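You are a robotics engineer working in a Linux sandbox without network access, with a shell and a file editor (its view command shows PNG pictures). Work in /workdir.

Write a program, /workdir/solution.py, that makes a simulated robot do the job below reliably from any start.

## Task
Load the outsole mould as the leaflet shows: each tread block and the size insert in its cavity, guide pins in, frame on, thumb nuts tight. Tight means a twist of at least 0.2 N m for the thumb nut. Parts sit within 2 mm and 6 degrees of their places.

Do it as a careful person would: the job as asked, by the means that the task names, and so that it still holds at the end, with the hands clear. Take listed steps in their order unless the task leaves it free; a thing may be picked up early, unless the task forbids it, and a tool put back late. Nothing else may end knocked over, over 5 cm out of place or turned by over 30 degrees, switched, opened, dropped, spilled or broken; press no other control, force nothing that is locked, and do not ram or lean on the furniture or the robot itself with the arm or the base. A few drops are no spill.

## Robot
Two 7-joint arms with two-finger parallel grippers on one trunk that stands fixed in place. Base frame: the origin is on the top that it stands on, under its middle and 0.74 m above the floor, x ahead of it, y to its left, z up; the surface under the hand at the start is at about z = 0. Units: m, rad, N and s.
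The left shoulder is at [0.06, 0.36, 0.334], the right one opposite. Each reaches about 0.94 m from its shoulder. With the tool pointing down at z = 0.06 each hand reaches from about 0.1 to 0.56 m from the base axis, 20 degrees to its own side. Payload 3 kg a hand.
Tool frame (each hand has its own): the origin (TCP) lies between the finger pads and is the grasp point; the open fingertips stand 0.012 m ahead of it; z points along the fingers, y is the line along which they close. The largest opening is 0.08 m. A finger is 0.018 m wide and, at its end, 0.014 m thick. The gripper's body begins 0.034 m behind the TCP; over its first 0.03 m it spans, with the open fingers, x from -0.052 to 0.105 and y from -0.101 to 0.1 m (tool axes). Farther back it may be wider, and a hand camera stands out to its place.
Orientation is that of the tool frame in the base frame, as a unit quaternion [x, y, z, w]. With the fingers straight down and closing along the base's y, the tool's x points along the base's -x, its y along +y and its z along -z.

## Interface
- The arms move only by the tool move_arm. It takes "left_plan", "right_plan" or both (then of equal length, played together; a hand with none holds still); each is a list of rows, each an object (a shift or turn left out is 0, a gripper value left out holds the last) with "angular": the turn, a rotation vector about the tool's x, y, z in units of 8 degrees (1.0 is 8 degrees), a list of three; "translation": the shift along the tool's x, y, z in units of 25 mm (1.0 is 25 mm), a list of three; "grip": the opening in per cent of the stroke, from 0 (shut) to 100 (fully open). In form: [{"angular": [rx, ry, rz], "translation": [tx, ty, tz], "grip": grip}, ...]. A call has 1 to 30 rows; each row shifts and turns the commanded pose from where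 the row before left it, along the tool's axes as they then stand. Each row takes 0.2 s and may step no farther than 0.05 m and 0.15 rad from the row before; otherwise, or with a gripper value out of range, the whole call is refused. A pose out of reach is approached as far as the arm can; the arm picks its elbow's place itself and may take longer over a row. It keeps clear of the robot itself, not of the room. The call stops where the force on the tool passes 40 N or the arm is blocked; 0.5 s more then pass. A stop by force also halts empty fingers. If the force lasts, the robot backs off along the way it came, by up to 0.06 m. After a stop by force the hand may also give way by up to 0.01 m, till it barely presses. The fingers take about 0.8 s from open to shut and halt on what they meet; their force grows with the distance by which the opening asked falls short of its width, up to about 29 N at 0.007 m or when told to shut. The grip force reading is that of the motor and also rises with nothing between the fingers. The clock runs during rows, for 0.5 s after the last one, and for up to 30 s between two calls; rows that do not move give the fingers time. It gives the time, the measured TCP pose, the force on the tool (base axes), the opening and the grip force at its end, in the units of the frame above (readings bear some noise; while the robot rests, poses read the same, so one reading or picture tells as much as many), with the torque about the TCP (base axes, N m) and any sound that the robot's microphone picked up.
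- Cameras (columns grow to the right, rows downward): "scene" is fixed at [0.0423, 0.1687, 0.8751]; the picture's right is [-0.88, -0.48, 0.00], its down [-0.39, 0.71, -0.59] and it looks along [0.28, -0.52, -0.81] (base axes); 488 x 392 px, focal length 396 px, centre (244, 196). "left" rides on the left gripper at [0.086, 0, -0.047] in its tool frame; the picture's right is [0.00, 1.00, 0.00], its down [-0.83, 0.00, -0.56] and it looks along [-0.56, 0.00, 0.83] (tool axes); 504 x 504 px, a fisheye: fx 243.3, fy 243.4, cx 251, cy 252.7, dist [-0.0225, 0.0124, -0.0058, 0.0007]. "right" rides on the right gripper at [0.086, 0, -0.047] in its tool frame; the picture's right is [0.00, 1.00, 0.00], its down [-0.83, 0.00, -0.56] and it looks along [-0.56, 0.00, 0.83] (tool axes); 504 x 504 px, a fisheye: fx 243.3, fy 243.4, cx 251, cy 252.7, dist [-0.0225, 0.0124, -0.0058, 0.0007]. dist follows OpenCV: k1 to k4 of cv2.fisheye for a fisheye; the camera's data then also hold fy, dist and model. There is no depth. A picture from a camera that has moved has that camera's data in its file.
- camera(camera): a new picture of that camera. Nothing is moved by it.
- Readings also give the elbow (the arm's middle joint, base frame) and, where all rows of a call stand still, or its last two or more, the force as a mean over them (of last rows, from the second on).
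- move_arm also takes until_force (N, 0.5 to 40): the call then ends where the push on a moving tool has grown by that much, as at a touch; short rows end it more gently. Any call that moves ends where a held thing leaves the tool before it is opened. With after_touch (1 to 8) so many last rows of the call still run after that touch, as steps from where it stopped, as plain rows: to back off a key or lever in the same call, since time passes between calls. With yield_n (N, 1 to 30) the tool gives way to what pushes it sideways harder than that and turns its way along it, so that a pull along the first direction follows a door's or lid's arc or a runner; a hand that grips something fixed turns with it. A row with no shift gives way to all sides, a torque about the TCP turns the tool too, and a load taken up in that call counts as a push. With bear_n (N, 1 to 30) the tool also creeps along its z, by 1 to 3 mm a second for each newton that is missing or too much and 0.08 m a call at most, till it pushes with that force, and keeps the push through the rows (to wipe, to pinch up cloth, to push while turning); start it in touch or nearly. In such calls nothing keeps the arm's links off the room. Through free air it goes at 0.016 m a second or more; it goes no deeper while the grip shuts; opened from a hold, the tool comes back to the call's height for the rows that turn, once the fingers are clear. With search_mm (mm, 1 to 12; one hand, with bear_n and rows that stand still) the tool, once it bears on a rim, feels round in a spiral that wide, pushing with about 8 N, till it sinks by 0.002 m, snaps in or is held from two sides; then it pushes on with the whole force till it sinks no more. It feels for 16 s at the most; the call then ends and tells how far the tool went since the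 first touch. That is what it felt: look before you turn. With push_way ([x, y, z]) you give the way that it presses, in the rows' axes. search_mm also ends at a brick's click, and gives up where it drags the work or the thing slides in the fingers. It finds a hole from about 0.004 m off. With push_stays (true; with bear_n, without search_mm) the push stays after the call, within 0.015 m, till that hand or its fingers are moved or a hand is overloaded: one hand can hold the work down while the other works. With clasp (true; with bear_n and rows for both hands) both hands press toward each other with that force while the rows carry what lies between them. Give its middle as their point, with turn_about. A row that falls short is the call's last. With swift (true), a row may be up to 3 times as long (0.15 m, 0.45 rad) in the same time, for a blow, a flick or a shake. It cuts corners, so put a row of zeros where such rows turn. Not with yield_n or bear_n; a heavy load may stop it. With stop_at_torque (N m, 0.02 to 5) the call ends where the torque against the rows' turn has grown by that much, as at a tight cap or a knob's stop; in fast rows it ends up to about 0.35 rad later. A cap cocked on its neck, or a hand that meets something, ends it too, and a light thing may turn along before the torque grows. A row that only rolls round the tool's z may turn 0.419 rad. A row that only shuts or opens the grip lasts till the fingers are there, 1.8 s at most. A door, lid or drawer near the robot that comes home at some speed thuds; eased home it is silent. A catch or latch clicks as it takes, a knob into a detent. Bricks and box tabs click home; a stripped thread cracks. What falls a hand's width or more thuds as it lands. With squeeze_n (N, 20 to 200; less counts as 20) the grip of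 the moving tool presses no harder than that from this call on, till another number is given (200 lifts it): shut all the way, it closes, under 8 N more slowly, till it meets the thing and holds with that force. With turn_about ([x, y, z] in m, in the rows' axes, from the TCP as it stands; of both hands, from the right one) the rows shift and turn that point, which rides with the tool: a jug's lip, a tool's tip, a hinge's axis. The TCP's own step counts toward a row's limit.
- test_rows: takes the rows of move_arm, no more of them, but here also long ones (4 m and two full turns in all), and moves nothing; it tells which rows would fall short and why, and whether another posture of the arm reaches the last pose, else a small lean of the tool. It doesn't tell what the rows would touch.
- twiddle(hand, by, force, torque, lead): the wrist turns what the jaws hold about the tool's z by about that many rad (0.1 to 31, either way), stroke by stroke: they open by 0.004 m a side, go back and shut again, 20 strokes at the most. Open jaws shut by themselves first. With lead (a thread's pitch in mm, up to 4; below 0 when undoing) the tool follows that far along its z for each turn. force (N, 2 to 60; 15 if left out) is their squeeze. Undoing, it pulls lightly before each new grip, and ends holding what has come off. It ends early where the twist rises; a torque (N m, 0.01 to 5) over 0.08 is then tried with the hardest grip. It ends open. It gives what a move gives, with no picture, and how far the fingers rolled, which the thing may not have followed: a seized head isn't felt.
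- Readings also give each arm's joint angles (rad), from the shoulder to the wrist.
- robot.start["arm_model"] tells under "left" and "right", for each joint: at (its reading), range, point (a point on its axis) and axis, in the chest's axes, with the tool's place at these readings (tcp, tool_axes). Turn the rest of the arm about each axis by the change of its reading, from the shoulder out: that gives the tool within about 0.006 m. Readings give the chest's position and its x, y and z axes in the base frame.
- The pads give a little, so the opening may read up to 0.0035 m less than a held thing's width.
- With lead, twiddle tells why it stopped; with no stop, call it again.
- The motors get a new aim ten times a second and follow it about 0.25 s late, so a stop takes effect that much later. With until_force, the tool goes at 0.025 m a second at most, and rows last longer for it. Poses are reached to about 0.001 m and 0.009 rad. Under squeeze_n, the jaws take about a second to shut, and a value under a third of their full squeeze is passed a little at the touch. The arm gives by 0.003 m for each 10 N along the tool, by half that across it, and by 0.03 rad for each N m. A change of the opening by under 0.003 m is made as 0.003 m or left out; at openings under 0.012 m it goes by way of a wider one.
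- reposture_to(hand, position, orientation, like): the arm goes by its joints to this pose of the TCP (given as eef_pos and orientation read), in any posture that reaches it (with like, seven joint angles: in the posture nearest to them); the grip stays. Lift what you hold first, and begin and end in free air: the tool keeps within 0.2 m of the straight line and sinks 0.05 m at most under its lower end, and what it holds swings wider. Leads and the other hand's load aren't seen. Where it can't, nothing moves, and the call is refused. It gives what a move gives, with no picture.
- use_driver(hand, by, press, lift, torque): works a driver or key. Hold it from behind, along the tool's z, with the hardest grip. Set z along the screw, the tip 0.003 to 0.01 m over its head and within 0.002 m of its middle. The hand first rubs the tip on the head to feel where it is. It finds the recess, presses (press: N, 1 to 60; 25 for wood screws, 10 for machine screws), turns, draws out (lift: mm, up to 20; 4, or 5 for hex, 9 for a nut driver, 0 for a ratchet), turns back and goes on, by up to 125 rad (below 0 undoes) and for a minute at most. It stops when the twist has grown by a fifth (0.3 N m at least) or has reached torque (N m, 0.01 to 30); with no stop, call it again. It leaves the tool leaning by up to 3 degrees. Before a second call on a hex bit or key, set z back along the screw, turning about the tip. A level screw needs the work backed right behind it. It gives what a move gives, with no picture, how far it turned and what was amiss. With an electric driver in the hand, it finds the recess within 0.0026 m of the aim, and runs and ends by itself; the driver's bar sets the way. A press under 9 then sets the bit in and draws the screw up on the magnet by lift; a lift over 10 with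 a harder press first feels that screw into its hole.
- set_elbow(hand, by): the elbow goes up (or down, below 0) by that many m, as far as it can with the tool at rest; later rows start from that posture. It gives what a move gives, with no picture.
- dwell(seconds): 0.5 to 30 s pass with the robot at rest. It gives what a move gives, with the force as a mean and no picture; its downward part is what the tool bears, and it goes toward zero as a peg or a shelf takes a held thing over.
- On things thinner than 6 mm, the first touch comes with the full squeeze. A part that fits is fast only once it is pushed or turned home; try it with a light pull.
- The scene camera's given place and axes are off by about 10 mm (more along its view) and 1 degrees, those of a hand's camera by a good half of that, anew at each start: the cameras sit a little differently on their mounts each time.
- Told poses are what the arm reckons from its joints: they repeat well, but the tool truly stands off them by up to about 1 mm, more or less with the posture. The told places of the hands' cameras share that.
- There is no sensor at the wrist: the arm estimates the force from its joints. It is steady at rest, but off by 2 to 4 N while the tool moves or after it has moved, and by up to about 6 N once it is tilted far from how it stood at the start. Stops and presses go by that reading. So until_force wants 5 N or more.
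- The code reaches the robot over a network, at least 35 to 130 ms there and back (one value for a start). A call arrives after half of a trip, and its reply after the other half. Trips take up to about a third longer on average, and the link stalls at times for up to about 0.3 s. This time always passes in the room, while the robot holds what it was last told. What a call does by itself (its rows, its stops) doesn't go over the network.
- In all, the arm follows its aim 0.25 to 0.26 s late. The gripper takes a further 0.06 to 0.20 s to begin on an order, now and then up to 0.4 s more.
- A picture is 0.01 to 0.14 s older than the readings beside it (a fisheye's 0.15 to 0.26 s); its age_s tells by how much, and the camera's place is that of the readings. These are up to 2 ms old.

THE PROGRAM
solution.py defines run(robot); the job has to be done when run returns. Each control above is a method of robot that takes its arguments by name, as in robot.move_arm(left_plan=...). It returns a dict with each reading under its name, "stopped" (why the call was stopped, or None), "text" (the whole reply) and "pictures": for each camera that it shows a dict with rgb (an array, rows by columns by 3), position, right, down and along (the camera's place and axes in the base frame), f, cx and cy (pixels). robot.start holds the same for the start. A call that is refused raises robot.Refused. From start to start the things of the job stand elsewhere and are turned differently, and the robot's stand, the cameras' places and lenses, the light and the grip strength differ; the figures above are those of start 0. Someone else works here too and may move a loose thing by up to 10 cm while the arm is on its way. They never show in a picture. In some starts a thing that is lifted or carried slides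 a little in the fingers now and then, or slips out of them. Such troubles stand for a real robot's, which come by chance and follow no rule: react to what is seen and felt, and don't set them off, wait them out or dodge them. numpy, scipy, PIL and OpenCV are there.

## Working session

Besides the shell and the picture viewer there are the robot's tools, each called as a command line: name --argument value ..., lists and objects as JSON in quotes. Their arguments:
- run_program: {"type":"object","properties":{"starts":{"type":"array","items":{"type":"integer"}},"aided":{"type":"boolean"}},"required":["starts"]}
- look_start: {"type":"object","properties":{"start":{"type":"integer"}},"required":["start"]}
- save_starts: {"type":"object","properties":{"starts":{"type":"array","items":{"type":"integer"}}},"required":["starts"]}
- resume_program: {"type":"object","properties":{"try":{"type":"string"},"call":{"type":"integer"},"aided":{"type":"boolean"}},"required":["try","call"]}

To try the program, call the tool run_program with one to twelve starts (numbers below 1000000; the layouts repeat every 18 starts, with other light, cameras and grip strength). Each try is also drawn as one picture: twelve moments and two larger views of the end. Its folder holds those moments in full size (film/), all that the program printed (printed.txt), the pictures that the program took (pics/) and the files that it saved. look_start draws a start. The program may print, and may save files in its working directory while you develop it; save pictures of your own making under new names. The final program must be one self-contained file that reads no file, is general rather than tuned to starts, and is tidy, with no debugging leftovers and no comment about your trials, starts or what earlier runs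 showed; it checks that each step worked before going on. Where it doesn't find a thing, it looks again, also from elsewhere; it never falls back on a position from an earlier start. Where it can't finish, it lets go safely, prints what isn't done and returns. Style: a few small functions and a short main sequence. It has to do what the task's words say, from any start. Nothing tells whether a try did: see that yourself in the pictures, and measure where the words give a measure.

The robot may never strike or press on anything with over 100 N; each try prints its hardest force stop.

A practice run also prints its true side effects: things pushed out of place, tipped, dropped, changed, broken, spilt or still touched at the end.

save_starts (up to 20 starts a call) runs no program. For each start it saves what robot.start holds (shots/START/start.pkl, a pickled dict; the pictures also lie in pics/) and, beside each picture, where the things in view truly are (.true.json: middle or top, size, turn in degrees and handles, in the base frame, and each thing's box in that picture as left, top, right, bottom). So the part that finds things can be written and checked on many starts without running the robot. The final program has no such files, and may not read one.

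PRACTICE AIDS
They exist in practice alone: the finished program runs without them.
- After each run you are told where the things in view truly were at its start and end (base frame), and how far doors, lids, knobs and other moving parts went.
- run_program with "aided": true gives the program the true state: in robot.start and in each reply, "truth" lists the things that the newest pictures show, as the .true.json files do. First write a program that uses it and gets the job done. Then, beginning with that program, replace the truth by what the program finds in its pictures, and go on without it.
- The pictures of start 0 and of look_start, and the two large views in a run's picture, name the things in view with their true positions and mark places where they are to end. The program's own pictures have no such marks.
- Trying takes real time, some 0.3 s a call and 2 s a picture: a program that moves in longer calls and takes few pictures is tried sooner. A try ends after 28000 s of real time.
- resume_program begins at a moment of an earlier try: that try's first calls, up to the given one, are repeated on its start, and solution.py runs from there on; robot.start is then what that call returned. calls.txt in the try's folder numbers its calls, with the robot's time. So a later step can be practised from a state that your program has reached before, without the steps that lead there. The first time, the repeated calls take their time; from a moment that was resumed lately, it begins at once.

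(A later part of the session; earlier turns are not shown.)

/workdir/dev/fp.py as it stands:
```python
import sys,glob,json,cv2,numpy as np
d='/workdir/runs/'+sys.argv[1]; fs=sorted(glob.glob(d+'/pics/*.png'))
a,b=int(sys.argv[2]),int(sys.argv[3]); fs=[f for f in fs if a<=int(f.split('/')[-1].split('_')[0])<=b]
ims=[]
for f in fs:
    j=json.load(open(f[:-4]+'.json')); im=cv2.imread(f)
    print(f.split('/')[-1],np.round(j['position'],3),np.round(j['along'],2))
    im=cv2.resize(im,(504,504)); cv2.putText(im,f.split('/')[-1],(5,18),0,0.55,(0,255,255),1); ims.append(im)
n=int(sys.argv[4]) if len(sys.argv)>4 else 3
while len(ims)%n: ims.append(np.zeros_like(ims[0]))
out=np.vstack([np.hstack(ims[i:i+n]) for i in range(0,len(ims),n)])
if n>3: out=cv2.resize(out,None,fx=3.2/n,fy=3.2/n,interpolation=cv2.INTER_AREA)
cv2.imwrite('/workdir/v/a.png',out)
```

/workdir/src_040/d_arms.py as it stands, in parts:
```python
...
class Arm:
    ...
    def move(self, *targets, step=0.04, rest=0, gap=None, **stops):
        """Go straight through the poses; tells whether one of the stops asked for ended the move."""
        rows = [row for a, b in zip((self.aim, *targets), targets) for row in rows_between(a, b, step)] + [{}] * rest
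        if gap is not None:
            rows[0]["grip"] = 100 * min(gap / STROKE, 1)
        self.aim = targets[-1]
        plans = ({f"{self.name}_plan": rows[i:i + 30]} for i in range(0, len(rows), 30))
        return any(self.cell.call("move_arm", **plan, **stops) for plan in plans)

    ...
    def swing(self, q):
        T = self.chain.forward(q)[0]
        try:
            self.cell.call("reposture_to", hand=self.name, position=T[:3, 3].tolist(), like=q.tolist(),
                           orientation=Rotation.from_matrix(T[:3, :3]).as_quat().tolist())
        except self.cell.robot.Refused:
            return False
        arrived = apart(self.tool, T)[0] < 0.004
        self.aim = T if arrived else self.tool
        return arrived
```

View /workdir/runs/040_start151/film.png

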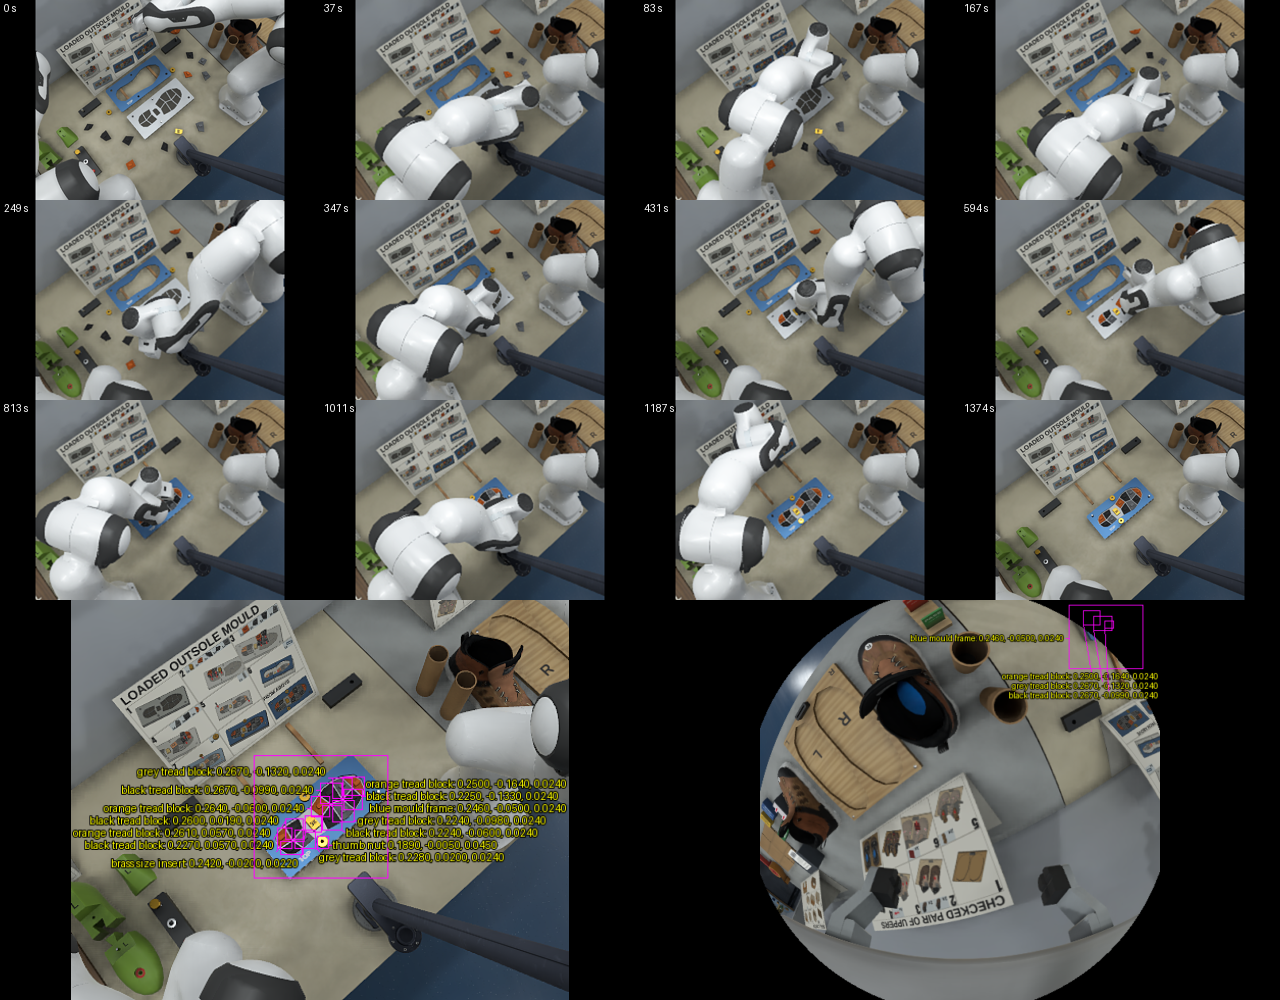

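```bash
cd /workdir && sed -n 490,556p runs/040_start151/calls.txt | tr '\n' ';' | sed 's/move_arm/m/g; s/reposture_to/R/g; s/ s / /g'; echo;  ls runs/040_start151/pics/*.png | tail -84 | head -22| xargs -n1 basename | tr '\n' ' '; echo; grep -n "" runs/040_start153/printed.txt; sed -n 440,560p runs/040_start153/calls.txt | tr '\n' ';' | sed 's/move_arm/m/g; s/reposture_to/R/g; s/ s / /g'; ls runs/040_start153/pics/*.png | xargs -n1 basename | sed 's/.png//; s/_left/l/; s/_right/r/' | tr '\n' ' '
```

```text
490 879.9 m;491 881.3 m;492 882.4 m;493 883.6 m;494 884.8 m;495 885.9 m;496 886.9 m;497 888.4 m;498 889.4 m;499 890.6 m;500 891.8 m;501 892.7 m;502 893.9 m;503 895.0 m;504 897.7 m;505 900.6 m;506 904.6 R;507 907.0 R;508 910.3 R;509 911.5 m;510 911.5 camera;511 913.0 m;512 915.0 m;513 915.9 m;514 917.1 m;515 923.6 R;516 923.6 camera;517 925.1 m;518 925.9 m;519 927.4 m;520 928.4 m;521 929.4 m;522 930.8 m;523 932.5 R;524 932.6 camera;525 936.4 R;526 936.5 camera;527 942.7 R;528 942.8 camera;529 950.0 R;530 950.0 camera;531 957.6 R;532 960.6 R;533 964.1 R;534 964.1 camera;535 966.3 R;536 966.4 camera;537 968.5 R;538 968.6 camera;539 970.4 R;540 970.5 camera;541 972.0 R;542 972.0 camera;543 977.6 R;544 977.7 camera;545 986.1 R;546 986.2 camera;547 990.4 R;548 990.5 camera;549 997.8 R;550 997.9 camera;551 1002.3 R;552 1002.4 camera;553 1007.6 R;554 1007.7 camera;555 1011.1 R;556 1011.1 camera;
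558_right.png 564_right.png 572_right.png 574_right.png 576_right.png 578_right.png 583_left.png 585_left.png 587_left.png 589_left.png 591_left.png 593_left.png 595_left.png 597_left.png 599_left.png 601_left.png 603_left.png 606_left.png 608_left.png 611_left.png 614_left.png 616_left.png 
1:near waist block: it does not go in
2:near waist block: it does not go in
3:heel guide pin: it slipped out of the right hand
4:heel guide pin: it is not where it was seen
5:toe guide pin: it is not to be seen
6:Stopped: the toe guide pin could not be loaded.
7:Not done: toe guide pin, frame, far thumb nut, near thumb nut
440 785.6 R;441 788.3 R;442 789.3 m;443 790.7 m;444 792.7 m;445 793.9 m;446 795.1 m;447 797.1 R;448 798.1 m;449 800.5 m;450 801.5 m;451 804.7 m;452 805.5 R;453 805.6 camera;454 810.7 R;455 810.8 camera;456 815.7 R;457 815.8 camera;458 821.0 R;459 824.6 R;460 826.7 R;461 826.8 camera;462 828.8 R;463 828.9 camera;464 831.0 R;465 831.1 camera;466 832.9 R;467 833.0 camera;468 834.6 R;469 834.7 camera;470 840.3 R;471 840.4 camera;472 849.7 R;473 849.8 camera;474 852.8 R;475 852.9 camera;476 859.8 R;477 859.9 camera;478 869.4 R;479 872.5 R;480 874.9 R;481 876.3 m;482 878.3 m;483 879.5 m;484 880.7 m;485 884.9 R;486 887.7 R;487 888.7 m;488 891.1 m;489 892.1 m;490 895.7 m;491 897.1 R;492 898.9 R;493 899.0 camera;494 902.1 R;495 902.2 camera;496 907.6 R;497 907.6 camera;498 911.2 R;499 911.3 camera;500 915.8 R;501 920.0 R;502 922.2 R;503 922.3 camera;504 924.3 R;505 924.4 camera;506 926.5 R;507 926.6 camera;508 928.5 R;509 928.5 camera;510 930.1 R;511 930.2 camera;512 935.8 R;513 935.9 camera;514 945.6 R;515 947.0 R;516 949.0 R;517 951.2 R;518 953.9 R;519 955.7 R;520 960.4 R;521 962.5 R;522 966.1 R;523 968.3 R;524 968.4 camera;525 972.2 R;526 974.4 R;527 974.5 camera;528 984.2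 R;529 992.0 R;530 996.8 R;531 996.9 camera;532 1004.8 R;533 1007.7 R;534 1010.8 R;535 1014.1 R;536 1014.1 camera;537 1018.7 R;538 1021.0 R;539 1021.1 camera;540 1024.8 R;541 1027.2 R;542 1029.3 R;543 1032.3 R;544 1032.4 camera;545 1037.9 R;546 1040.2 R;547 1040.2 camera;548 1044.9 R;549 1048.0 R;550 1048.0 camera;551 1051.5 R;552 1055.0 R;553 1057.1 R;554 1057.2 camera;555 1061.1 R;556 1062.5 R;557 1064.8 R;558 1064.9 camera;559 1070.5 R;560 1072.6 R;000l 000r 000_scene 006r 008r 011r 013r 016r 021l 023l 027l 029l 032l 034l 036l 039l 041l 044l 047l 050l 054l 057l 061l 064l 071r 078r 092l 099l 114r 122r 135r 141r 157l 166l 178l 185l 200r 207r 221l 229l 265l 272l 310l 316l 329l 336l 348l 354l 366l 372l 386r 403l 409l 423r 437r 439r 441r 445l 447l 449l 451l 453l 456l 458l 460l 463l 466l 483l 486l 489l 491l 493l 510r 512r 514r 519l 521l 523l 525l 527l 529l 531l 533l 535l 552r 554r 556r 558r 563l 565l 567l 569l 571l 573l 593l 596l 600l 605l 609l 614r 617r 620r 624r 628r 632r 635r 638r 640r 642r 644r 646r 648r 651r 653r 656r 659r 663l 666l 669l 671l 676r 678r 686r 698l 700l 702l 704l 706l 708l 711l 714l 720l 727l 730l 733l 736l 741r 746r 749r 752r 755r 757r 759r 761r 763r 765r 767r 769r 771r 774r 779l 782l 785l 787l 792r 
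```

View /workdir/runs/040_start153/film.png

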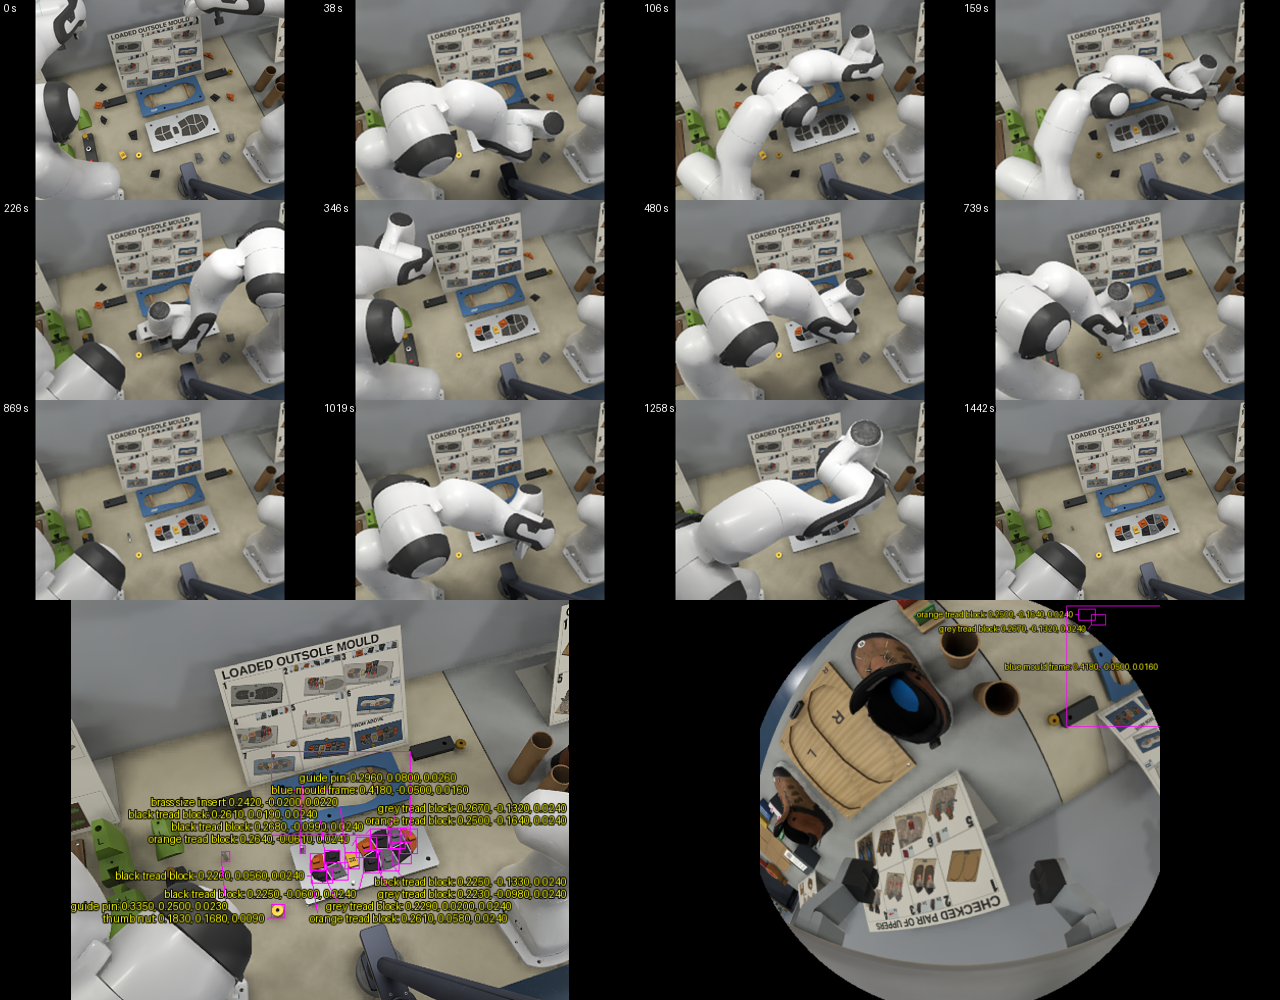

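```bash
cd /workdir && sed -n 560,736p runs/040_start153/calls.txt | awk '{printf "%s:%s ", $1, ($4=="camera"?"C":($4=="move_arm"?"m":"R"))}'; echo; python3 dev/fp.py 040_start153 552 690 6
```

```text
560:R 561:C 562:R 563:R 564:C 565:R 566:R 567:C 568:R 569:C 570:R 571:C 572:R 573:C 574:R 575:C 576:R 577:C 578:R 579:R 580:C 581:R 582:C 583:R 584:C 585:R 586:R 587:C 588:R 589:R 590:R 591:C 592:R 593:R 594:C 595:R 596:R 597:C 598:R 599:C 600:R 601:R 602:R 603:R 604:C 605:R 606:C 607:m 608:m 609:m 610:m 611:R 612:R 613:C 614:m 615:m 616:m 617:m 618:m 619:m 620:m 621:m 622:R 623:R 624:R 625:C 626:R 627:C 628:R 629:C 630:R 631:C 632:R 633:C 634:R 635:C 636:R 637:R 638:C 639:R 640:R 641:C 642:R 643:R 644:R 645:R 646:C 647:R 648:R 649:R 650:R 651:R 652:C 653:R 654:R 655:C 656:R 657:R 658:C 659:R 660:R 661:C 662:R 663:R 664:R 665:R 666:C 667:R 668:R 669:R 670:C 671:R 672:R 673:C 674:R 675:R 676:C 677:R 678:R 679:C 680:R 681:C 682:R 683:C 684:R 685:C 686:R 687:C 688:R 689:C 690:R 691:C 692:R 693:C 694:R 695:C 696:R 697:R 698:C 699:R 700:R 701:R 702:C 703:R 704:R 705:C 706:R 707:R 708:C 709:R 710:C 711:R 712:R 713:R 714:R 715:C 716:R 717:R 718:m 719:m 
552_right.png [0.286 0.18  0.157] [ 0.32  0.46 -0.83]
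554_right.png [0.288 0.168 0.15 ] [ 0.28  0.49 -0.83]
556_right.png [0.43  0.25  0.149] [-0.56 -0.   -0.83]
558_right.png [0.335 0.344 0.149] [-0.   -0.56 -0.83]
563_left.png [0.427 0.204 0.265] [ 0.49  0.28 -0.83]
565_left.png [0.223 0.144 0.269] [-0.01  0.01 -1.  ]
567_left.png [ 0.125 -0.05   0.28 ] [ 0.26 -0.   -0.96]
569_left.png [ 0.375 -0.05   0.28 ] [ 0.26 -0.   -0.96]
571_left.png [ 0.251 -0.262  0.269] [-0.01 -0.   -1.  ]
573_left.png [ 0.505 -0.348  0.28 ] [-0.23  0.13 -0.96]
593_left.png [ 0.062 -0.12   0.07 ] [-0.   -0.81 -0.58]
596_left.png [ 0.131 -0.232  0.159] [-0.12 -0.07 -0.99]
600_left.png [-0.008 -0.232  0.159] [ 0.12 -0.07 -0.99]
605_left.png [0.081 0.004 0.174] [ 0.1  -0.06 -0.99]
609_left.png [0.196 0.027 0.07 ] [-0.81 -0.   -0.59]
614_right.png [0.11  0.142 0.109] [-0.4  -0.7  -0.59]
617_right.png [ 0.461 -0.36   0.069] [-0.7  -0.4  -0.58]
620_right.png [ 0.344 -0.428  0.179] [-0.12 -0.07 -0.99]
624_right.png [ 0.328 -0.284  0.069] [-0.   -0.81 -0.59]
628_right.png [0.41  0.25  0.149] [ 0.56 -0.   -0.83]
632_right.png [0.6  0.25 0.15] [-0.56 -0.   -0.83]
635_right.png [0.505 0.123 0.119] [ 0.    0.56 -0.83]
638_right.png [0.3   0.144 0.109] [-0.7   0.41 -0.58]
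640_right.png [0.185 0.271 0.169] [-0.   -0.35 -0.94]
642_right.png [0.119 0.094 0.11 ] [ 0.4   0.7  -0.59]
644_right.png [ 0.073 -0.08   0.169] [ 0.3   0.17 -0.94]
646_right.png [0.24  0.018 0.109] [-0.7  -0.41 -0.59]
648_right.png [ 0.258 -0.126  0.07 ] [-0.7   0.41 -0.59]
651_right.png [ 0.47  -0.05   0.149] [-0.57 -0.   -0.82]
653_right.png [ 0.328 -0.132  0.15 ] [ 0.28  0.49 -0.83]
656_right.png [0.327 0.032 0.149] [ 0.28 -0.48 -0.83]
659_right.png [ 0.254 -0.26   0.159] [-0.12 -0.07 -0.99]
663_left.png [ 0.184 -0.148  0.069] [-0.   -0.81 -0.59]
666_left.png [ 0.336 -0.299  0.07 ] [-0.81 -0.   -0.58]
669_left.png [ 0.524 -0.36   0.178] [-0.1   0.06 -0.99]
671_left.png [ 0.389 -0.285  0.109] [ 0.7  -0.41 -0.58]
676_right.png [ 0.571 -0.466  0.109] [-0.41  0.7  -0.58]
678_right.png [ 0.394 -0.385  0.162] [ 0.49  0.28 -0.83]
686_right.png [0.352 0.146 0.161] [-0.37 -0.43 -0.83]
```

View /workdir/v/a.png

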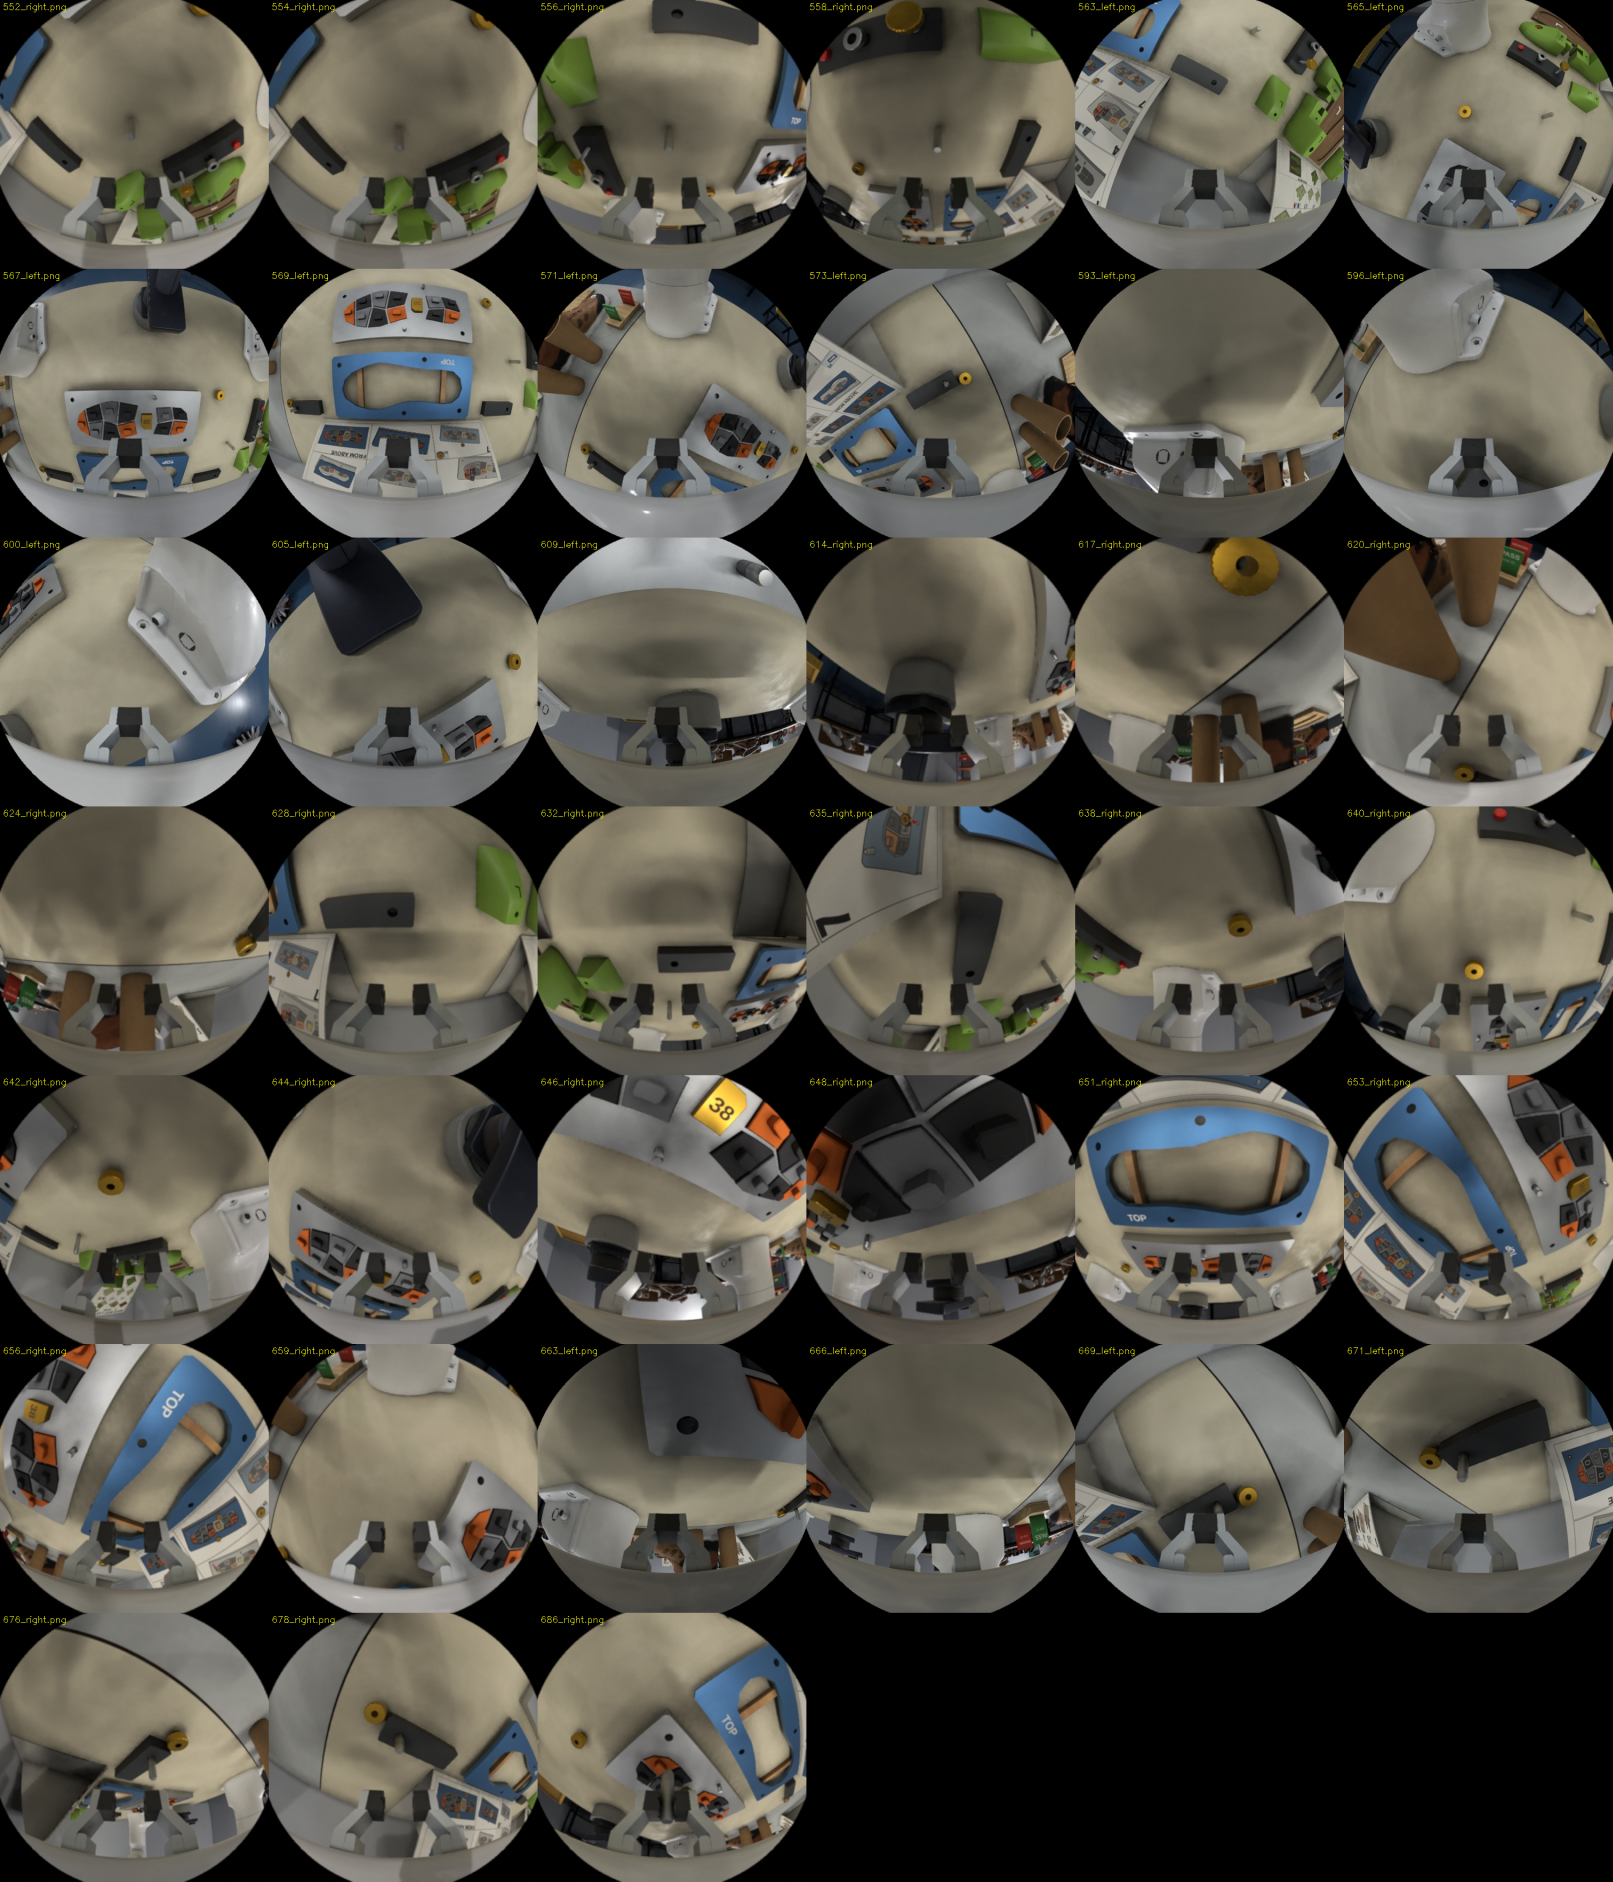

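```bash
cd /workdir && cat src/c_vision.py; sed -n 60,186p src/a_geometry.py
```

```text
# ---------------------------------------------------------------- pictures

GAMMA, DARK, FAINT, CHROMA, GLINT = 1.6, 0.02, 0.1, 2.0, 0.12
NORMALS = circle(1, corners=16)[:8]


def vivid(colours):
    """Colours with their hue made to count for more than their brightness."""
    return CHROMA * colours - (CHROMA - 1) * colours.mean(-1, keepdims=True)


def ridge_index(pixels, normals):
    return abs(normals @ NORMALS.T).argmax(1), *pixels.round().astype(int).T[::-1]


class View:
    """One picture of a hand's camera, the camera's pose and what stands between the camera and the scene."""

    def __init__(self, picture, mount=np.eye(4)):
        axes = np.column_stack([picture["right"], picture["down"], picture["along"]])
        self.told = pose(Rotation.from_matrix(axes).as_matrix(), picture["position"])
        self.pose = self.told @ mount
        self.screens = []
        self.rgb = picture["rgb"].astype(np.float32)
        self.dazzled = (self.rgb.min(-1) > 245).mean() > 0.2
        if self.dazzled:  # what is clipped to white is in truth brighter still
            self.rgb *= 1 + 0.4 * ((self.rgb - 235) / 15).clip(0, 1)
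        self.light = (self.rgb / 255) ** GAMMA
        self.focal = np.array([picture["f"], picture["fy"]])
        self.middle = np.array([picture["cx"], picture["cy"]])
        self.dist = picture["dist"]

    def ridges(self):
        """For each of the NORMALS and each pixel, how plainly an edge runs across that normal there."""
        tone = vivid(cv2.GaussianBlur(np.log(self.rgb + 12), (0, 0), 1.0))
        right, down = np.gradient(tone, axis=(1, 0))
        across = np.array([np.sqrt(dot(slope, slope)) for slope in (x * right + y * down for x, y in NORMALS.tolist())])
        return np.sqrt((across - np.roll(across, 4, 0)).clip(0))

    @property
    def eye(self):
        return self.pose[:3, 3]

    def project(self, points):
        c = (points - self.eye) @ self.pose[:3, :3]
        r = np.hypot(c[..., 0], c[..., 1]) + 1e-12
        a = np.arctan2(r, c[..., 2])
        bent = a * np.polyval([*self.dist[::-1], 1], a.clip(0, 1.5) ** 2)
        return self.middle + self.focal * c[..., :2] * (bent / r)[..., None]

    def sample(self, image, pixels):
        pixels = pixels.astype(np.float32)
        return cv2.remap(image, pixels[..., 0], pixels[..., 1], cv2.INTER_CUBIC)

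    def shows(self, points):
        """Which points lie in the picture with nothing known in front of them."""
        pixels = self.project(points)
        seen = ((pixels > 6) & (pixels < np.array(self.rgb.shape[1::-1]) - 7)).all(-1)
        seen &= np.linalg.norm(pixels - self.middle, axis=-1) < 1.04 * self.focal[0]
        seen[seen] = ~crosses(self.screens, points[seen], self.eye)
        return seen

    def behind(self, pieces, point, radius):
        """The same view, knowing of those of the pieces that may hide something round a point."""
        view = copy.copy(self)
        sight = np.column_stack([np.linspace(point, self.eye, 20), np.linspace(radius, 0.01, 20)])
        view.screens = self.screens + list(itertools.compress(pieces, piece_gaps(pieces, sight) < 0))
        return view

    def edges(self, solid, T):
        """The solid's visible edge points, their pixels, the edges' normals in the picture and their weights."""
        points, ways, weight = solid.edges(apply(inv(T), self.eye))
        seen = self.shows(apply(T, points))
        points, ways, weight = points[seen], ways[seen], weight[seen]
        pixels = self.project(apply(T, points))
        along = unit(self.project(apply(T, points + ways * 0.1 * MM)) - pixels)
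        return points, pixels, along[:, ::-1] * [1, -1], weight

    def without(self, things, earlier=None):
        """The same view less the ridges of known things (solids, poses) and of an earlier view from the same pose."""
        view, known = copy.copy(self), np.zeros(self.ridges.shape, np.uint8)
        for solid, T in things:
            _, pixels, normals, _ = self.edges(solid, T)
            known[ridge_index(pixels, normals)] = 1
        view.ridges = self.ridges * (maximum_filter(known, (5, 7, 7), mode="wrap") == 0)
        if earlier:
            view.ridges *= maximum_filter(earlier.ridges, (3, 5, 5), mode="wrap") < 0.75 * self.ridges
        return view

    def blurred(self, size):
        """The same view with its ridges spread over that many pixels and nothing known to hide them."""
        view = copy.copy(self)
        view.screens, patch = [], np.ones((size, size))
        view.ridges = np.array([cv2.GaussianBlur(cv2.dilate(ridge, patch), (0, 0), size / 4) for ridge in self.ridges])
        return view

    def tinted(self, colour):
        """The same view with only the ridges in and round its `tint`, the pixels of a colour."""
        view = copy.copy(self)
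        view.tint = cv2.medianBlur(hues(self.rgb)[colour].astype(np.uint8), 3)
        view.ridges = self.ridges * cv2.dilate(view.tint, np.ones((7, 7)))
        return view

    def find_edges(self, pixels, normals, reach):
        """How far along each normal the plainest edge lies (px), and its contrast."""
        steps = np.arange(-reach - 1, reach + 1.01, 0.25)
        line = self.sample(self.light, pixels[:, None] + steps[:, None] * normals[:, None])
        change = np.linalg.norm(vivid(line[:, 4:] - line[:, :-4]), axis=-1)
        contrast = (change / (np.linalg.norm(line[:, 4:] + line[:, :-4], axis=-1) / 2 + DARK))[:, 1:-1]
        before, at, after, steps = change[:, :-2], change[:, 1:-1], change[:, 2:], steps[3:-3]
        peak = (at >= before) & (at > after)
        best = np.arange(len(at)), (peak * np.sqrt(contrast) * np.exp(-0.5 * (steps / reach) ** 2)).argmax(1)
        fine = 0.125 * (before - after)[best] / np.minimum((before - 2 * at + after)[best], -1e-9)
        return steps[best[1]] + fine.clip(-0.2, 0.2), (contrast * peak)[best]

    def meet(self, solid, T, lag, reach):
        """The solid's edge points, the picture's edges next to them, their normals, weights and sureness."""
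        points, pixels, normals, weight = self.edges(solid, T)
        offset, contrast = self.find_edges(pixels + lag, normals, reach) if len(points) else np.zeros((2, 0))
        return points, pixels + lag + offset[:, None] * normals, normals, weight, (contrast / FAINT - 0.5).clip(0, 1)


def fit(solid, T, views, slack, reaches=(4, 2.5, 1.5), about=np.eye(4)):
    """Move a solid till its edges meet those in the views; slack (mm, degrees) is its freedom in the frame `about`.

    Several views may disagree by a pixel or so. Gives the pose and the share of the edges that were met."""
    slack = np.append(np.multiply(slack, np.repeat([MM, np.pi / 180], 3)), [0.4 * (len(views) > 1)] * 2 * len(views))
    free, x, share = np.flatnonzero(slack), np.zeros(len(slack)), 0.0

    def moved(x):
        return T @ about @ nudge(x[:6]) @ inv(about)

    def misses(x):
        now = moved(x)
        return np.concatenate([dot(view.project(apply(now, points)) + lag - found, normals)
                               for view, lag, (points, found, normals, *_) in zip(views, x[6:].reshape(-1, 2), met)])

    for reach in reaches:
        met = [view.meet(solid, moved(x), lag, reach) for view, lag in zip(views, x[6:].reshape(-1, 2))]
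        weights, sure = (np.concatenate([m[i] for m in met]) for i in (3, 4))
        if len(weights) < 12:
            return T, 0.0
        J = np.column_stack([(misses(x + 1e-6 * e) - misses(x)) / 1e-6 for e in np.eye(len(x))[free]])
        for _ in range(3):
            miss = misses(x)
            w = weights * sure / (1 + (miss / (0.25 * reach)) ** 2) ** 2
            H = J.T @ (J * w[:, None]) + np.diag(slack[free] ** -2.0)
            x[free] -= np.linalg.solve(H, J.T @ (w * miss) + x[free] / slack[free] ** 2)
        share = np.average(sure * np.exp(-0.5 * (misses(x) / 0.6) ** 2), weights=weights)
    return moved(x), share


def rectify(view, image, point, half, size):
    """An image of the view laid on a level square round a point (rows along y), which of it shows, and its points."""
    steps = np.arange(-half, half + 1e-9, size)
    grid = point + np.stack([*np.meshgrid(steps, steps), np.zeros((len(steps),) * 2)], -1)
    return view.sample(image, view.project(grid)), view.shows(grid), grid


def hues(rgb):
    """For each of the parts' colours, which pixels may have it; steel shows by its glints."""
    red, green, blue = np.moveaxis(np.log(rgb.clip(0) + 12), -1, 0)
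    warm, yellow = red - green, green - blue
    plain = (abs(warm) < 0.2) & (abs(yellow) < 0.25)
    glints = plain & (cv2.morphologyEx(cv2.GaussianBlur(green, (0, 0), 1), cv2.MORPH_TOPHAT, np.ones((9, 9))) > GLINT)
    return {"brass": (yellow > 0.42) & (abs(warm - 0.17) < 0.22), "orange": (yellow > 0.35) & (warm > 0.45),
            "black": plain, "grey": plain, "steel": maximum_filter(glints, 9)}


def patches(view, point, half):
    """The colours and middles of the part-sized patches round a point, on the level of that point."""
    size = 1.5 * MM
    flat, seen, grid = rectify(view, view.rgb, point, half + 0.04, size)
    flat = cv2.medianBlur(flat.clip(0), 5)
    darker = cv2.morphologyEx(np.log(flat[..., 0] + 12), cv2.MORPH_BLACKHAT, np.ones((35, 35)))
    masks = hues(flat)
    masks.update(black=masks["black"] & (darker > 0.85), grey=masks["grey"] & (darker > 0.22) & (darker < 0.9))
    del masks["steel"]
    found = []
    for colour, mask in masks.items():
        mask = cv2.morphologyEx((mask & seen).astype(np.uint8), cv2.MORPH_CLOSE, np.ones((3, 3)))
        if colour == "brass":
            mask = binary_fill_holes(mask).astype(np.uint8)
        depth = cv2.GaussianBlur(cv2.distanceTransform(mask, cv2.DIST_L2, 5), (0, 0), 1.5) * size
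        peaks = (depth == cv2.dilate(depth, np.ones((15, 15)))) & (depth < 24 * MM)
        peaks &= depth > (5.5 if colour == "brass" else 8) * MM
        points, weights = grid[depth > 3 * MM], depth[depth > 3 * MM]
        for peak in grid[peaks]:
            for _ in range(3):
                near = np.linalg.norm(points - peak, axis=-1) < 0.024
                peak = np.average(points[near], 0, weights[near])
            if abs(peak - point).max() < half:
                found.append((colour, peak))
    return found


def oddities(view, half):
    """The points on the table below a view round which it shows many ridges: plainness, point."""
    ridges = (view.ridges.max(0) - 0.22).clip(0, 0.1)
    flat, seen, grid = rectify(view, ridges, np.append(view.eye[:2], 12 * MM), half, 2 * MM)
    scores = cv2.GaussianBlur(flat * seen, (0, 0), 6)
    peaks = seen & (scores == maximum_filter(scores, 17)) & (scores > 0.004)
    return list(zip(scores[peaks], grid[peaks]))


def trace(part, poses, views, shifts, keep, stride=1):
    """The poses that, after their best shifts, lay a part's edges best on the views' ridges: score, pose, part."""
    middle, guesses = apply(poses[0], part.solid.centre), []
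    steps = [(view.project(middle + shifts) - view.project(middle)).round().astype(int) for view in views]
    lags = [np.unique(step @ [1, view.rgb.shape[1]], return_inverse=True) for step, view in zip(steps, views)]
    for T in poses:
        scores, total = 0, 12.0 / stride
        for view, (lag, which) in zip(views, lags):
            _, pixels, normals, weight = (values[::stride] for values in view.edges(part.solid, T))
            places = np.ravel_multi_index(ridge_index(pixels, normals), view.ridges.shape)
            scores += (weight.astype(np.float32) @ view.ridges.take(places[:, None] + lag, mode="clip"))[which]
            total += weight.sum()
        guesses.append((scores.max() / total, shift(*shifts[scores.argmax()]) @ T, part))
    return best(guesses, keep)


def settle(part, T, views, slack=(3, 3, 0.7, 0.5, 0.5, 6), **options):
    """Fit a part with its freedom given in level axes through its middle: share of the edges met, pose, part."""
    return *fit(part.solid, T, views, slack, about=inv(T) @ shift(*apply(T, part.solid.centre)), **options)[::-1], part


def best(guesses, count):
    return sorted(guesses, key=lambda guess: -guess[0])[:count]


def lattice(step, *reaches):
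    """The points of a grid within the ellipsoid of those reaches."""
    points = np.array(list(itertools.product(*(np.arange(-reach, reach + 1e-9, step) for reach in reaches))))
    return points[np.linalg.norm(points / np.maximum(reaches, 1e-9), axis=1) < 1.45]


def recognise(parts, point, view):
    """The part standing flat that best explains the patch at a point: share of the edges met, pose, part."""
    guesses = []
    for part in parts:
        poses = [shift(*point - 10 * MM * Z) @ turn(Z, yaw) @ side for side in part.sides for yaw in part.yaws(12)]
        guesses += trace(part, poses, [view], lattice(2, 6, 6, 0) * MM, 8)
    return max((settle(part, T, [view]) for _, T, part in best(guesses, 8)), key=lambda f: f[0] + 0.05 * upright(f[1]))


def in_stand(pin, stand, view):
    """Fit a pin that stands in a stand, going by the plainer edges of the stand: share, pose, pin."""
    T = fit(STAND, stand, [view], (3, 3, 0.3, 0, 0, 0.3), (5, 3, 1.5))[0]
    view = view.behind(STAND.placed(T), T[:3, 3], 0.04)
    return best([settle(pin, shift(*by) @ T, [view], (1, 1, 0.1, 0, 0, 0), reaches=(1.5, 1.5))
                 for by in lattice(1, 1, 1, 0) * MM], 1)[0]


def leaning(pin, mouth, views):
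    """The poses that best fit a pin that leans with its foot caught in the mouth of a hole: share, pose, pin."""
    poses = [mouth @ turn(Z, yaw) @ turn(Y, lean) @ shift(z=-5 * MM)
             for lean in range(22, 60, 6) for yaw in range(0, 360, 8)]
    guesses = trace(pin, poses, [view.blurred(3) for view in views], lattice(1.5, 3, 3, 1.5) * MM, 6, 2)
    return [settle(pin, T, views, (1.5, 1.5, 1, 4, 4, 4)) for _, T, _ in guesses]


def attitudes(part, point):
    """Poses in which a part may have come to lie near a point; a pin lies level on something."""
    centred = shift(*-part.solid.centre)
    if part.colour == "steel":
        return [shift(*point[:2], z * MM) @ turn(Z, yaw) @ turn(Y, 90) @ centred
                for z in (5, 25, 29) for yaw in range(0, 180, 10)]
    return [shift(*point) @ turn(Z, way) @ turn(Y, lean) @ turn(Z, yaw) @ centred for lean in range(0, 181, 18)
            for way in np.linspace(0, 360, int(20 * np.sin(np.radians(lean))) + 1, endpoint=False)
            for yaw in part.yaws(20)]


def freedom(part):
    """In which of the six ways a part's pose may differ from its attitudes."""
    return np.array([1, 1, 0, 0, 0, 1] if part.colour == "steel" else [1] * 6)


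def puzzle_out(part, point, views):
    """The poses that best fit a part lying anyhow near a point, from coarse to fine: share, pose, part."""
    free = freedom(part)
    shifts = lattice(3.5, *free[:3] * (28, 28, 14)) * MM
    guesses = trace(part, attitudes(part, point), [view.blurred(5) for view in views], shifts, 40, 3)
    poses = [shift(*middle) @ nudge([0, 0, 0, *wobble]) @ shift(*-middle) @ T for _, T, _ in guesses
             for middle in [apply(T, part.solid.centre)] for wobble in np.radians(lattice(8, *free[3:] * 8))]
    guesses = trace(part, poses, [view.blurred(3) for view in views], lattice(1.5, *free[:3] * 4.5) * MM, 12, 2)
    return [settle(part, T, views, free * (3, 3, 3, 10, 10, 10), reaches=(5, 4, 2.5, 1.5)) for _, T, _ in guesses]


def inv(T):
    return np.linalg.inv(T)


def apply(T, points):
    return points @ T[:3, :3].T + T[:3, 3]


def rotated(R, v):
    return (R @ v[..., None])[..., 0]


def apart(A, B):
    """Distance (m) and angle (degrees) between two poses."""
    six = as_six(inv(A) @ B)
    return np.linalg.norm(six[:3]), np.degrees(np.linalg.norm(six[3:]))


def heading(T):
    return np.degrees(np.arctan2(T[1, 0], T[0, 0]))


def slant(T):
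    return np.degrees(np.arccos(np.clip(T[2, 2], -1, 1)))


def upright(T):
    return slant(T) < 16


def circle(radius, centre=(0, 0), corners=24):
    a = np.linspace(0, 2 * np.pi, corners, endpoint=False)
    return np.column_stack([np.cos(a), np.sin(a)]) * radius + centre


def oblong(length, width, centre=(0, 0), bevel=0.0):
    x, y = length / 2, width / 2
    half = [(x, bevel - y), (x, y - bevel), (x - bevel, y), (bevel - x, y)] if bevel else [(x, -y), (x, y)]
    return np.vstack([half, np.negative(half)]) + centre


def side_normals(outline):
    side = unit(np.roll(outline, -1, 0) - outline)
    return np.column_stack([side[:, 1], -side[:, 0]])


def inset(outline, by):
    after = side_normals(outline)
    before = np.roll(after, 1, 0)
    return outline - by * (before + after) / (1 + dot(before, after))[:, None]


def crosses(pieces, starts, ends):
    """Which of the segments pass through one of the convex pieces (outward normals and their offsets)."""
    hit = np.zeros(len(starts), bool)
    for normals, offsets in pieces:
        rate = (ends - starts) @ normals.T + 1e-12
        at = (offsets - starts @ normals.T) / rate
        hit |= np.where(rate < 0, at, 0).max(1).clip(0) < np.where(rate > 0, at, 1).min(1).clip(None, 1)
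    return hit


def as_balls(points):
    return np.pad(points, ((0, 0), (0, 1)))


def piece_gaps(pieces, balls):
    """For each convex piece, how far the balls (x, y, z, radius) keep from it at least."""
    return np.array([((balls[:, :3] @ normals.T - offsets).max(1) - balls[:, 3]).min() for normals, offsets in pieces])


def raised(outline, z):
    return np.pad(outline, ((0, 0), (0, 1)), constant_values=z)


def layers(outline, low, high, foot=(0, 0), crown=(0, 0)):
    """The rings of an upright convex piece, with chamfers (width, height) at its foot and crown."""
    profile = [(foot[0], low), (0, low + foot[1]), (0, high - crown[1]), (crown[0], high)]
    return np.array([raised(inset(outline, by), z) for by, z in dict.fromkeys(profile)])


class Solid:
    """Convex pieces (stacks of rings) and rims (outline, height, facing), in mm, with points along their edges."""

    def __init__(self, stacks, rims=(), spacing=1.5):
        self.pieces, self.boxes, edges = [], [], []
        for rings in stacks:
            onward = np.roll(rings, -1, 1)
            sides = unit(np.cross((onward - rings)[:-1], np.diff(rings, axis=0)))
            faces = np.concatenate([[0 * rings[0] - Z], sides, [0 * rings[0] + Z]])
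            edges += zip(*(a.reshape(-1, 3) for a in (rings, onward, faces[:-1], faces[1:])))
            edges += zip(*(a.reshape(-1, 3) for a in (rings[:-1], rings[1:], sides, np.roll(sides, 1, 1))))
            low, high = rings.min((0, 1)) * MM, rings.max((0, 1)) * MM
            self.pieces.append((np.vstack([*sides, Z, -Z]), np.append(dot(sides, rings[:-1]) * MM, [high[2], -low[2]])))
            self.boxes.append((shift(*(low + high) / 2), (high - low) / 2))
        for outline, z, facing in rims:
            ring = raised(outline, z)
            edges += [(a, b, facing * Z, facing * Z) for a, b in zip(ring, np.roll(ring, -1, 0))]
        samples = []
        for a, b, face, other in edges:
            count = max(1, int(np.linalg.norm(b - a) / spacing) - 1)
            samples += [((a + (b - a) * (i + 1) / (count + 1)) * MM, unit(b - a), face, other) for i in range(count)]
        self.points, self.ways, self.face, self.other = np.array(samples).transpose(1, 0, 2)
        self.bend = dot(self.face, self.other)
        self.corners = np.vstack([rings.reshape(-1, 3) for rings in stacks]) * MM
        self.centre = (self.corners.min(0) + self.corners.max(0)) / 2

    def placed(self, T):
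        """The convex pieces at a pose."""
        return [(normals @ T[:3, :3].T, offsets + normals @ T[:3, :3].T @ T[:3, 3]) for normals, offsets in self.pieces]

    def lowest(self, T):
        return apply(T, self.corners)[:, 2].min()

    def edges(self, eye):
        """Points on the edges that show from an eye point, and how plainly (outline 1, crease less)."""
        sight = unit(eye - self.points)
        front, back = dot(self.face, sight) > 0, dot(self.other, sight) > 0
        rim, crease = front & (self.bend > 0.9999), front & back & (self.bend < 0.75)
        keep = np.flatnonzero((front != back) | crease | rim)
        points, sight = self.points[keep], sight[keep]
        hidden = crosses(self.pieces, points + sight * 0.4 * MM + 1e-5 * (self.face + self.other)[keep], points + sight)
        backed = crosses(self.pieces, points - sight * 0.4 * MM + 1e-5 * (self.face + self.other)[keep], points - sight)
        weight = np.where(rim[keep] | ~(backed | crease[keep]), 1.0, 0.2)
        return points[~hidden], self.ways[keep][~hidden], weight[~hidden]
```

save_starts --starts '[151,153,159]'

```text
shots/151: start.pkl, pics/000_scene.true.json, pics/000_right.true.json, pics/000_left.true.json
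shots/153: start.pkl, pics/000_scene.true.json, pics/000_right.true.json, pics/000_left.true.json
shots/159: start.pkl, pics/000_scene.true.json, pics/000_right.true.json, pics/000_left.true.json
```

```bash
cd /workdir && ./build.sh && cp final_040.py solution.py && cat dev/sv.py | head -30; cat src/y_debug.py; ls shots | tail -5
```

```text
from ba import *
import harness
def survey_data(s):
    d=pickle.load(open(f'/workdir/runs/009_start{s}/survey.pkl','rb'))
    vs=[revive(v) for v in d['views'] if v is not None]
    for v in vs: v.screens=hand_screen(.08).placed(v.tool)
    return vs,d['mould']
def truths(s):
    import truth
    out={(t['name'],tuple(t['centre'])):t for t in truth.things(s)}
    import glob,json
    for f in glob.glob(f'/workdir/runs/009_start{s}/pics/*.true.json'):
        for t in json.load(open(f))['things']: out[(t['name'],tuple(t['centre']))]=t
    st,calls=harness.load(f'/workdir/runs/009_start{s}')
    for c in calls:
        if isinstance(c[2],dict):
            for t in c[2].get('truth',[]) or []:
                if isinstance(t,dict): out[(t['name'],tuple(t['centre']))]=t
    return list(out.values())
STARTS=[0,1,2,4,5,6,8,11,12,14,16,17]
def fmt(T):  #DBG
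    s = as_six(T)  #DBG
    return '[%.1f %.1f %.1f | %.1f %.1f %.1f]' % (*s[:3] * 1000, *np.degrees(s[3:]))  #DBG
def truth_of(part, T):  #DBG
    things = [t for t in REC.truth or [] if isinstance(t, dict)]  #DBG
    if not things: return ''  #DBG
    c = apply(T, part.solid.centre)  #DBG
    t = min(things, key=lambda t: np.linalg.norm(c - t['centre']))  #DBG
    if np.linalg.norm(c - t['centre']) > 0.03: return 'TRUE none'  #DBG
    return 'TRUE %s yaw %.0f tilt %s' % (((t['centre'] - c) * 1000).round(1), (t['yaw'] - heading(T) + 180) % 360 - 180, t['tilt'])  #DBG
def mark(cell, text):  #DBG
    import harness  #DBG
    print(text, 'call', REC.n, 't', round(REC.clock))  #DBG
    harness.checkpoint(REC, cell)  #DBG
5
6
7
8
9
```

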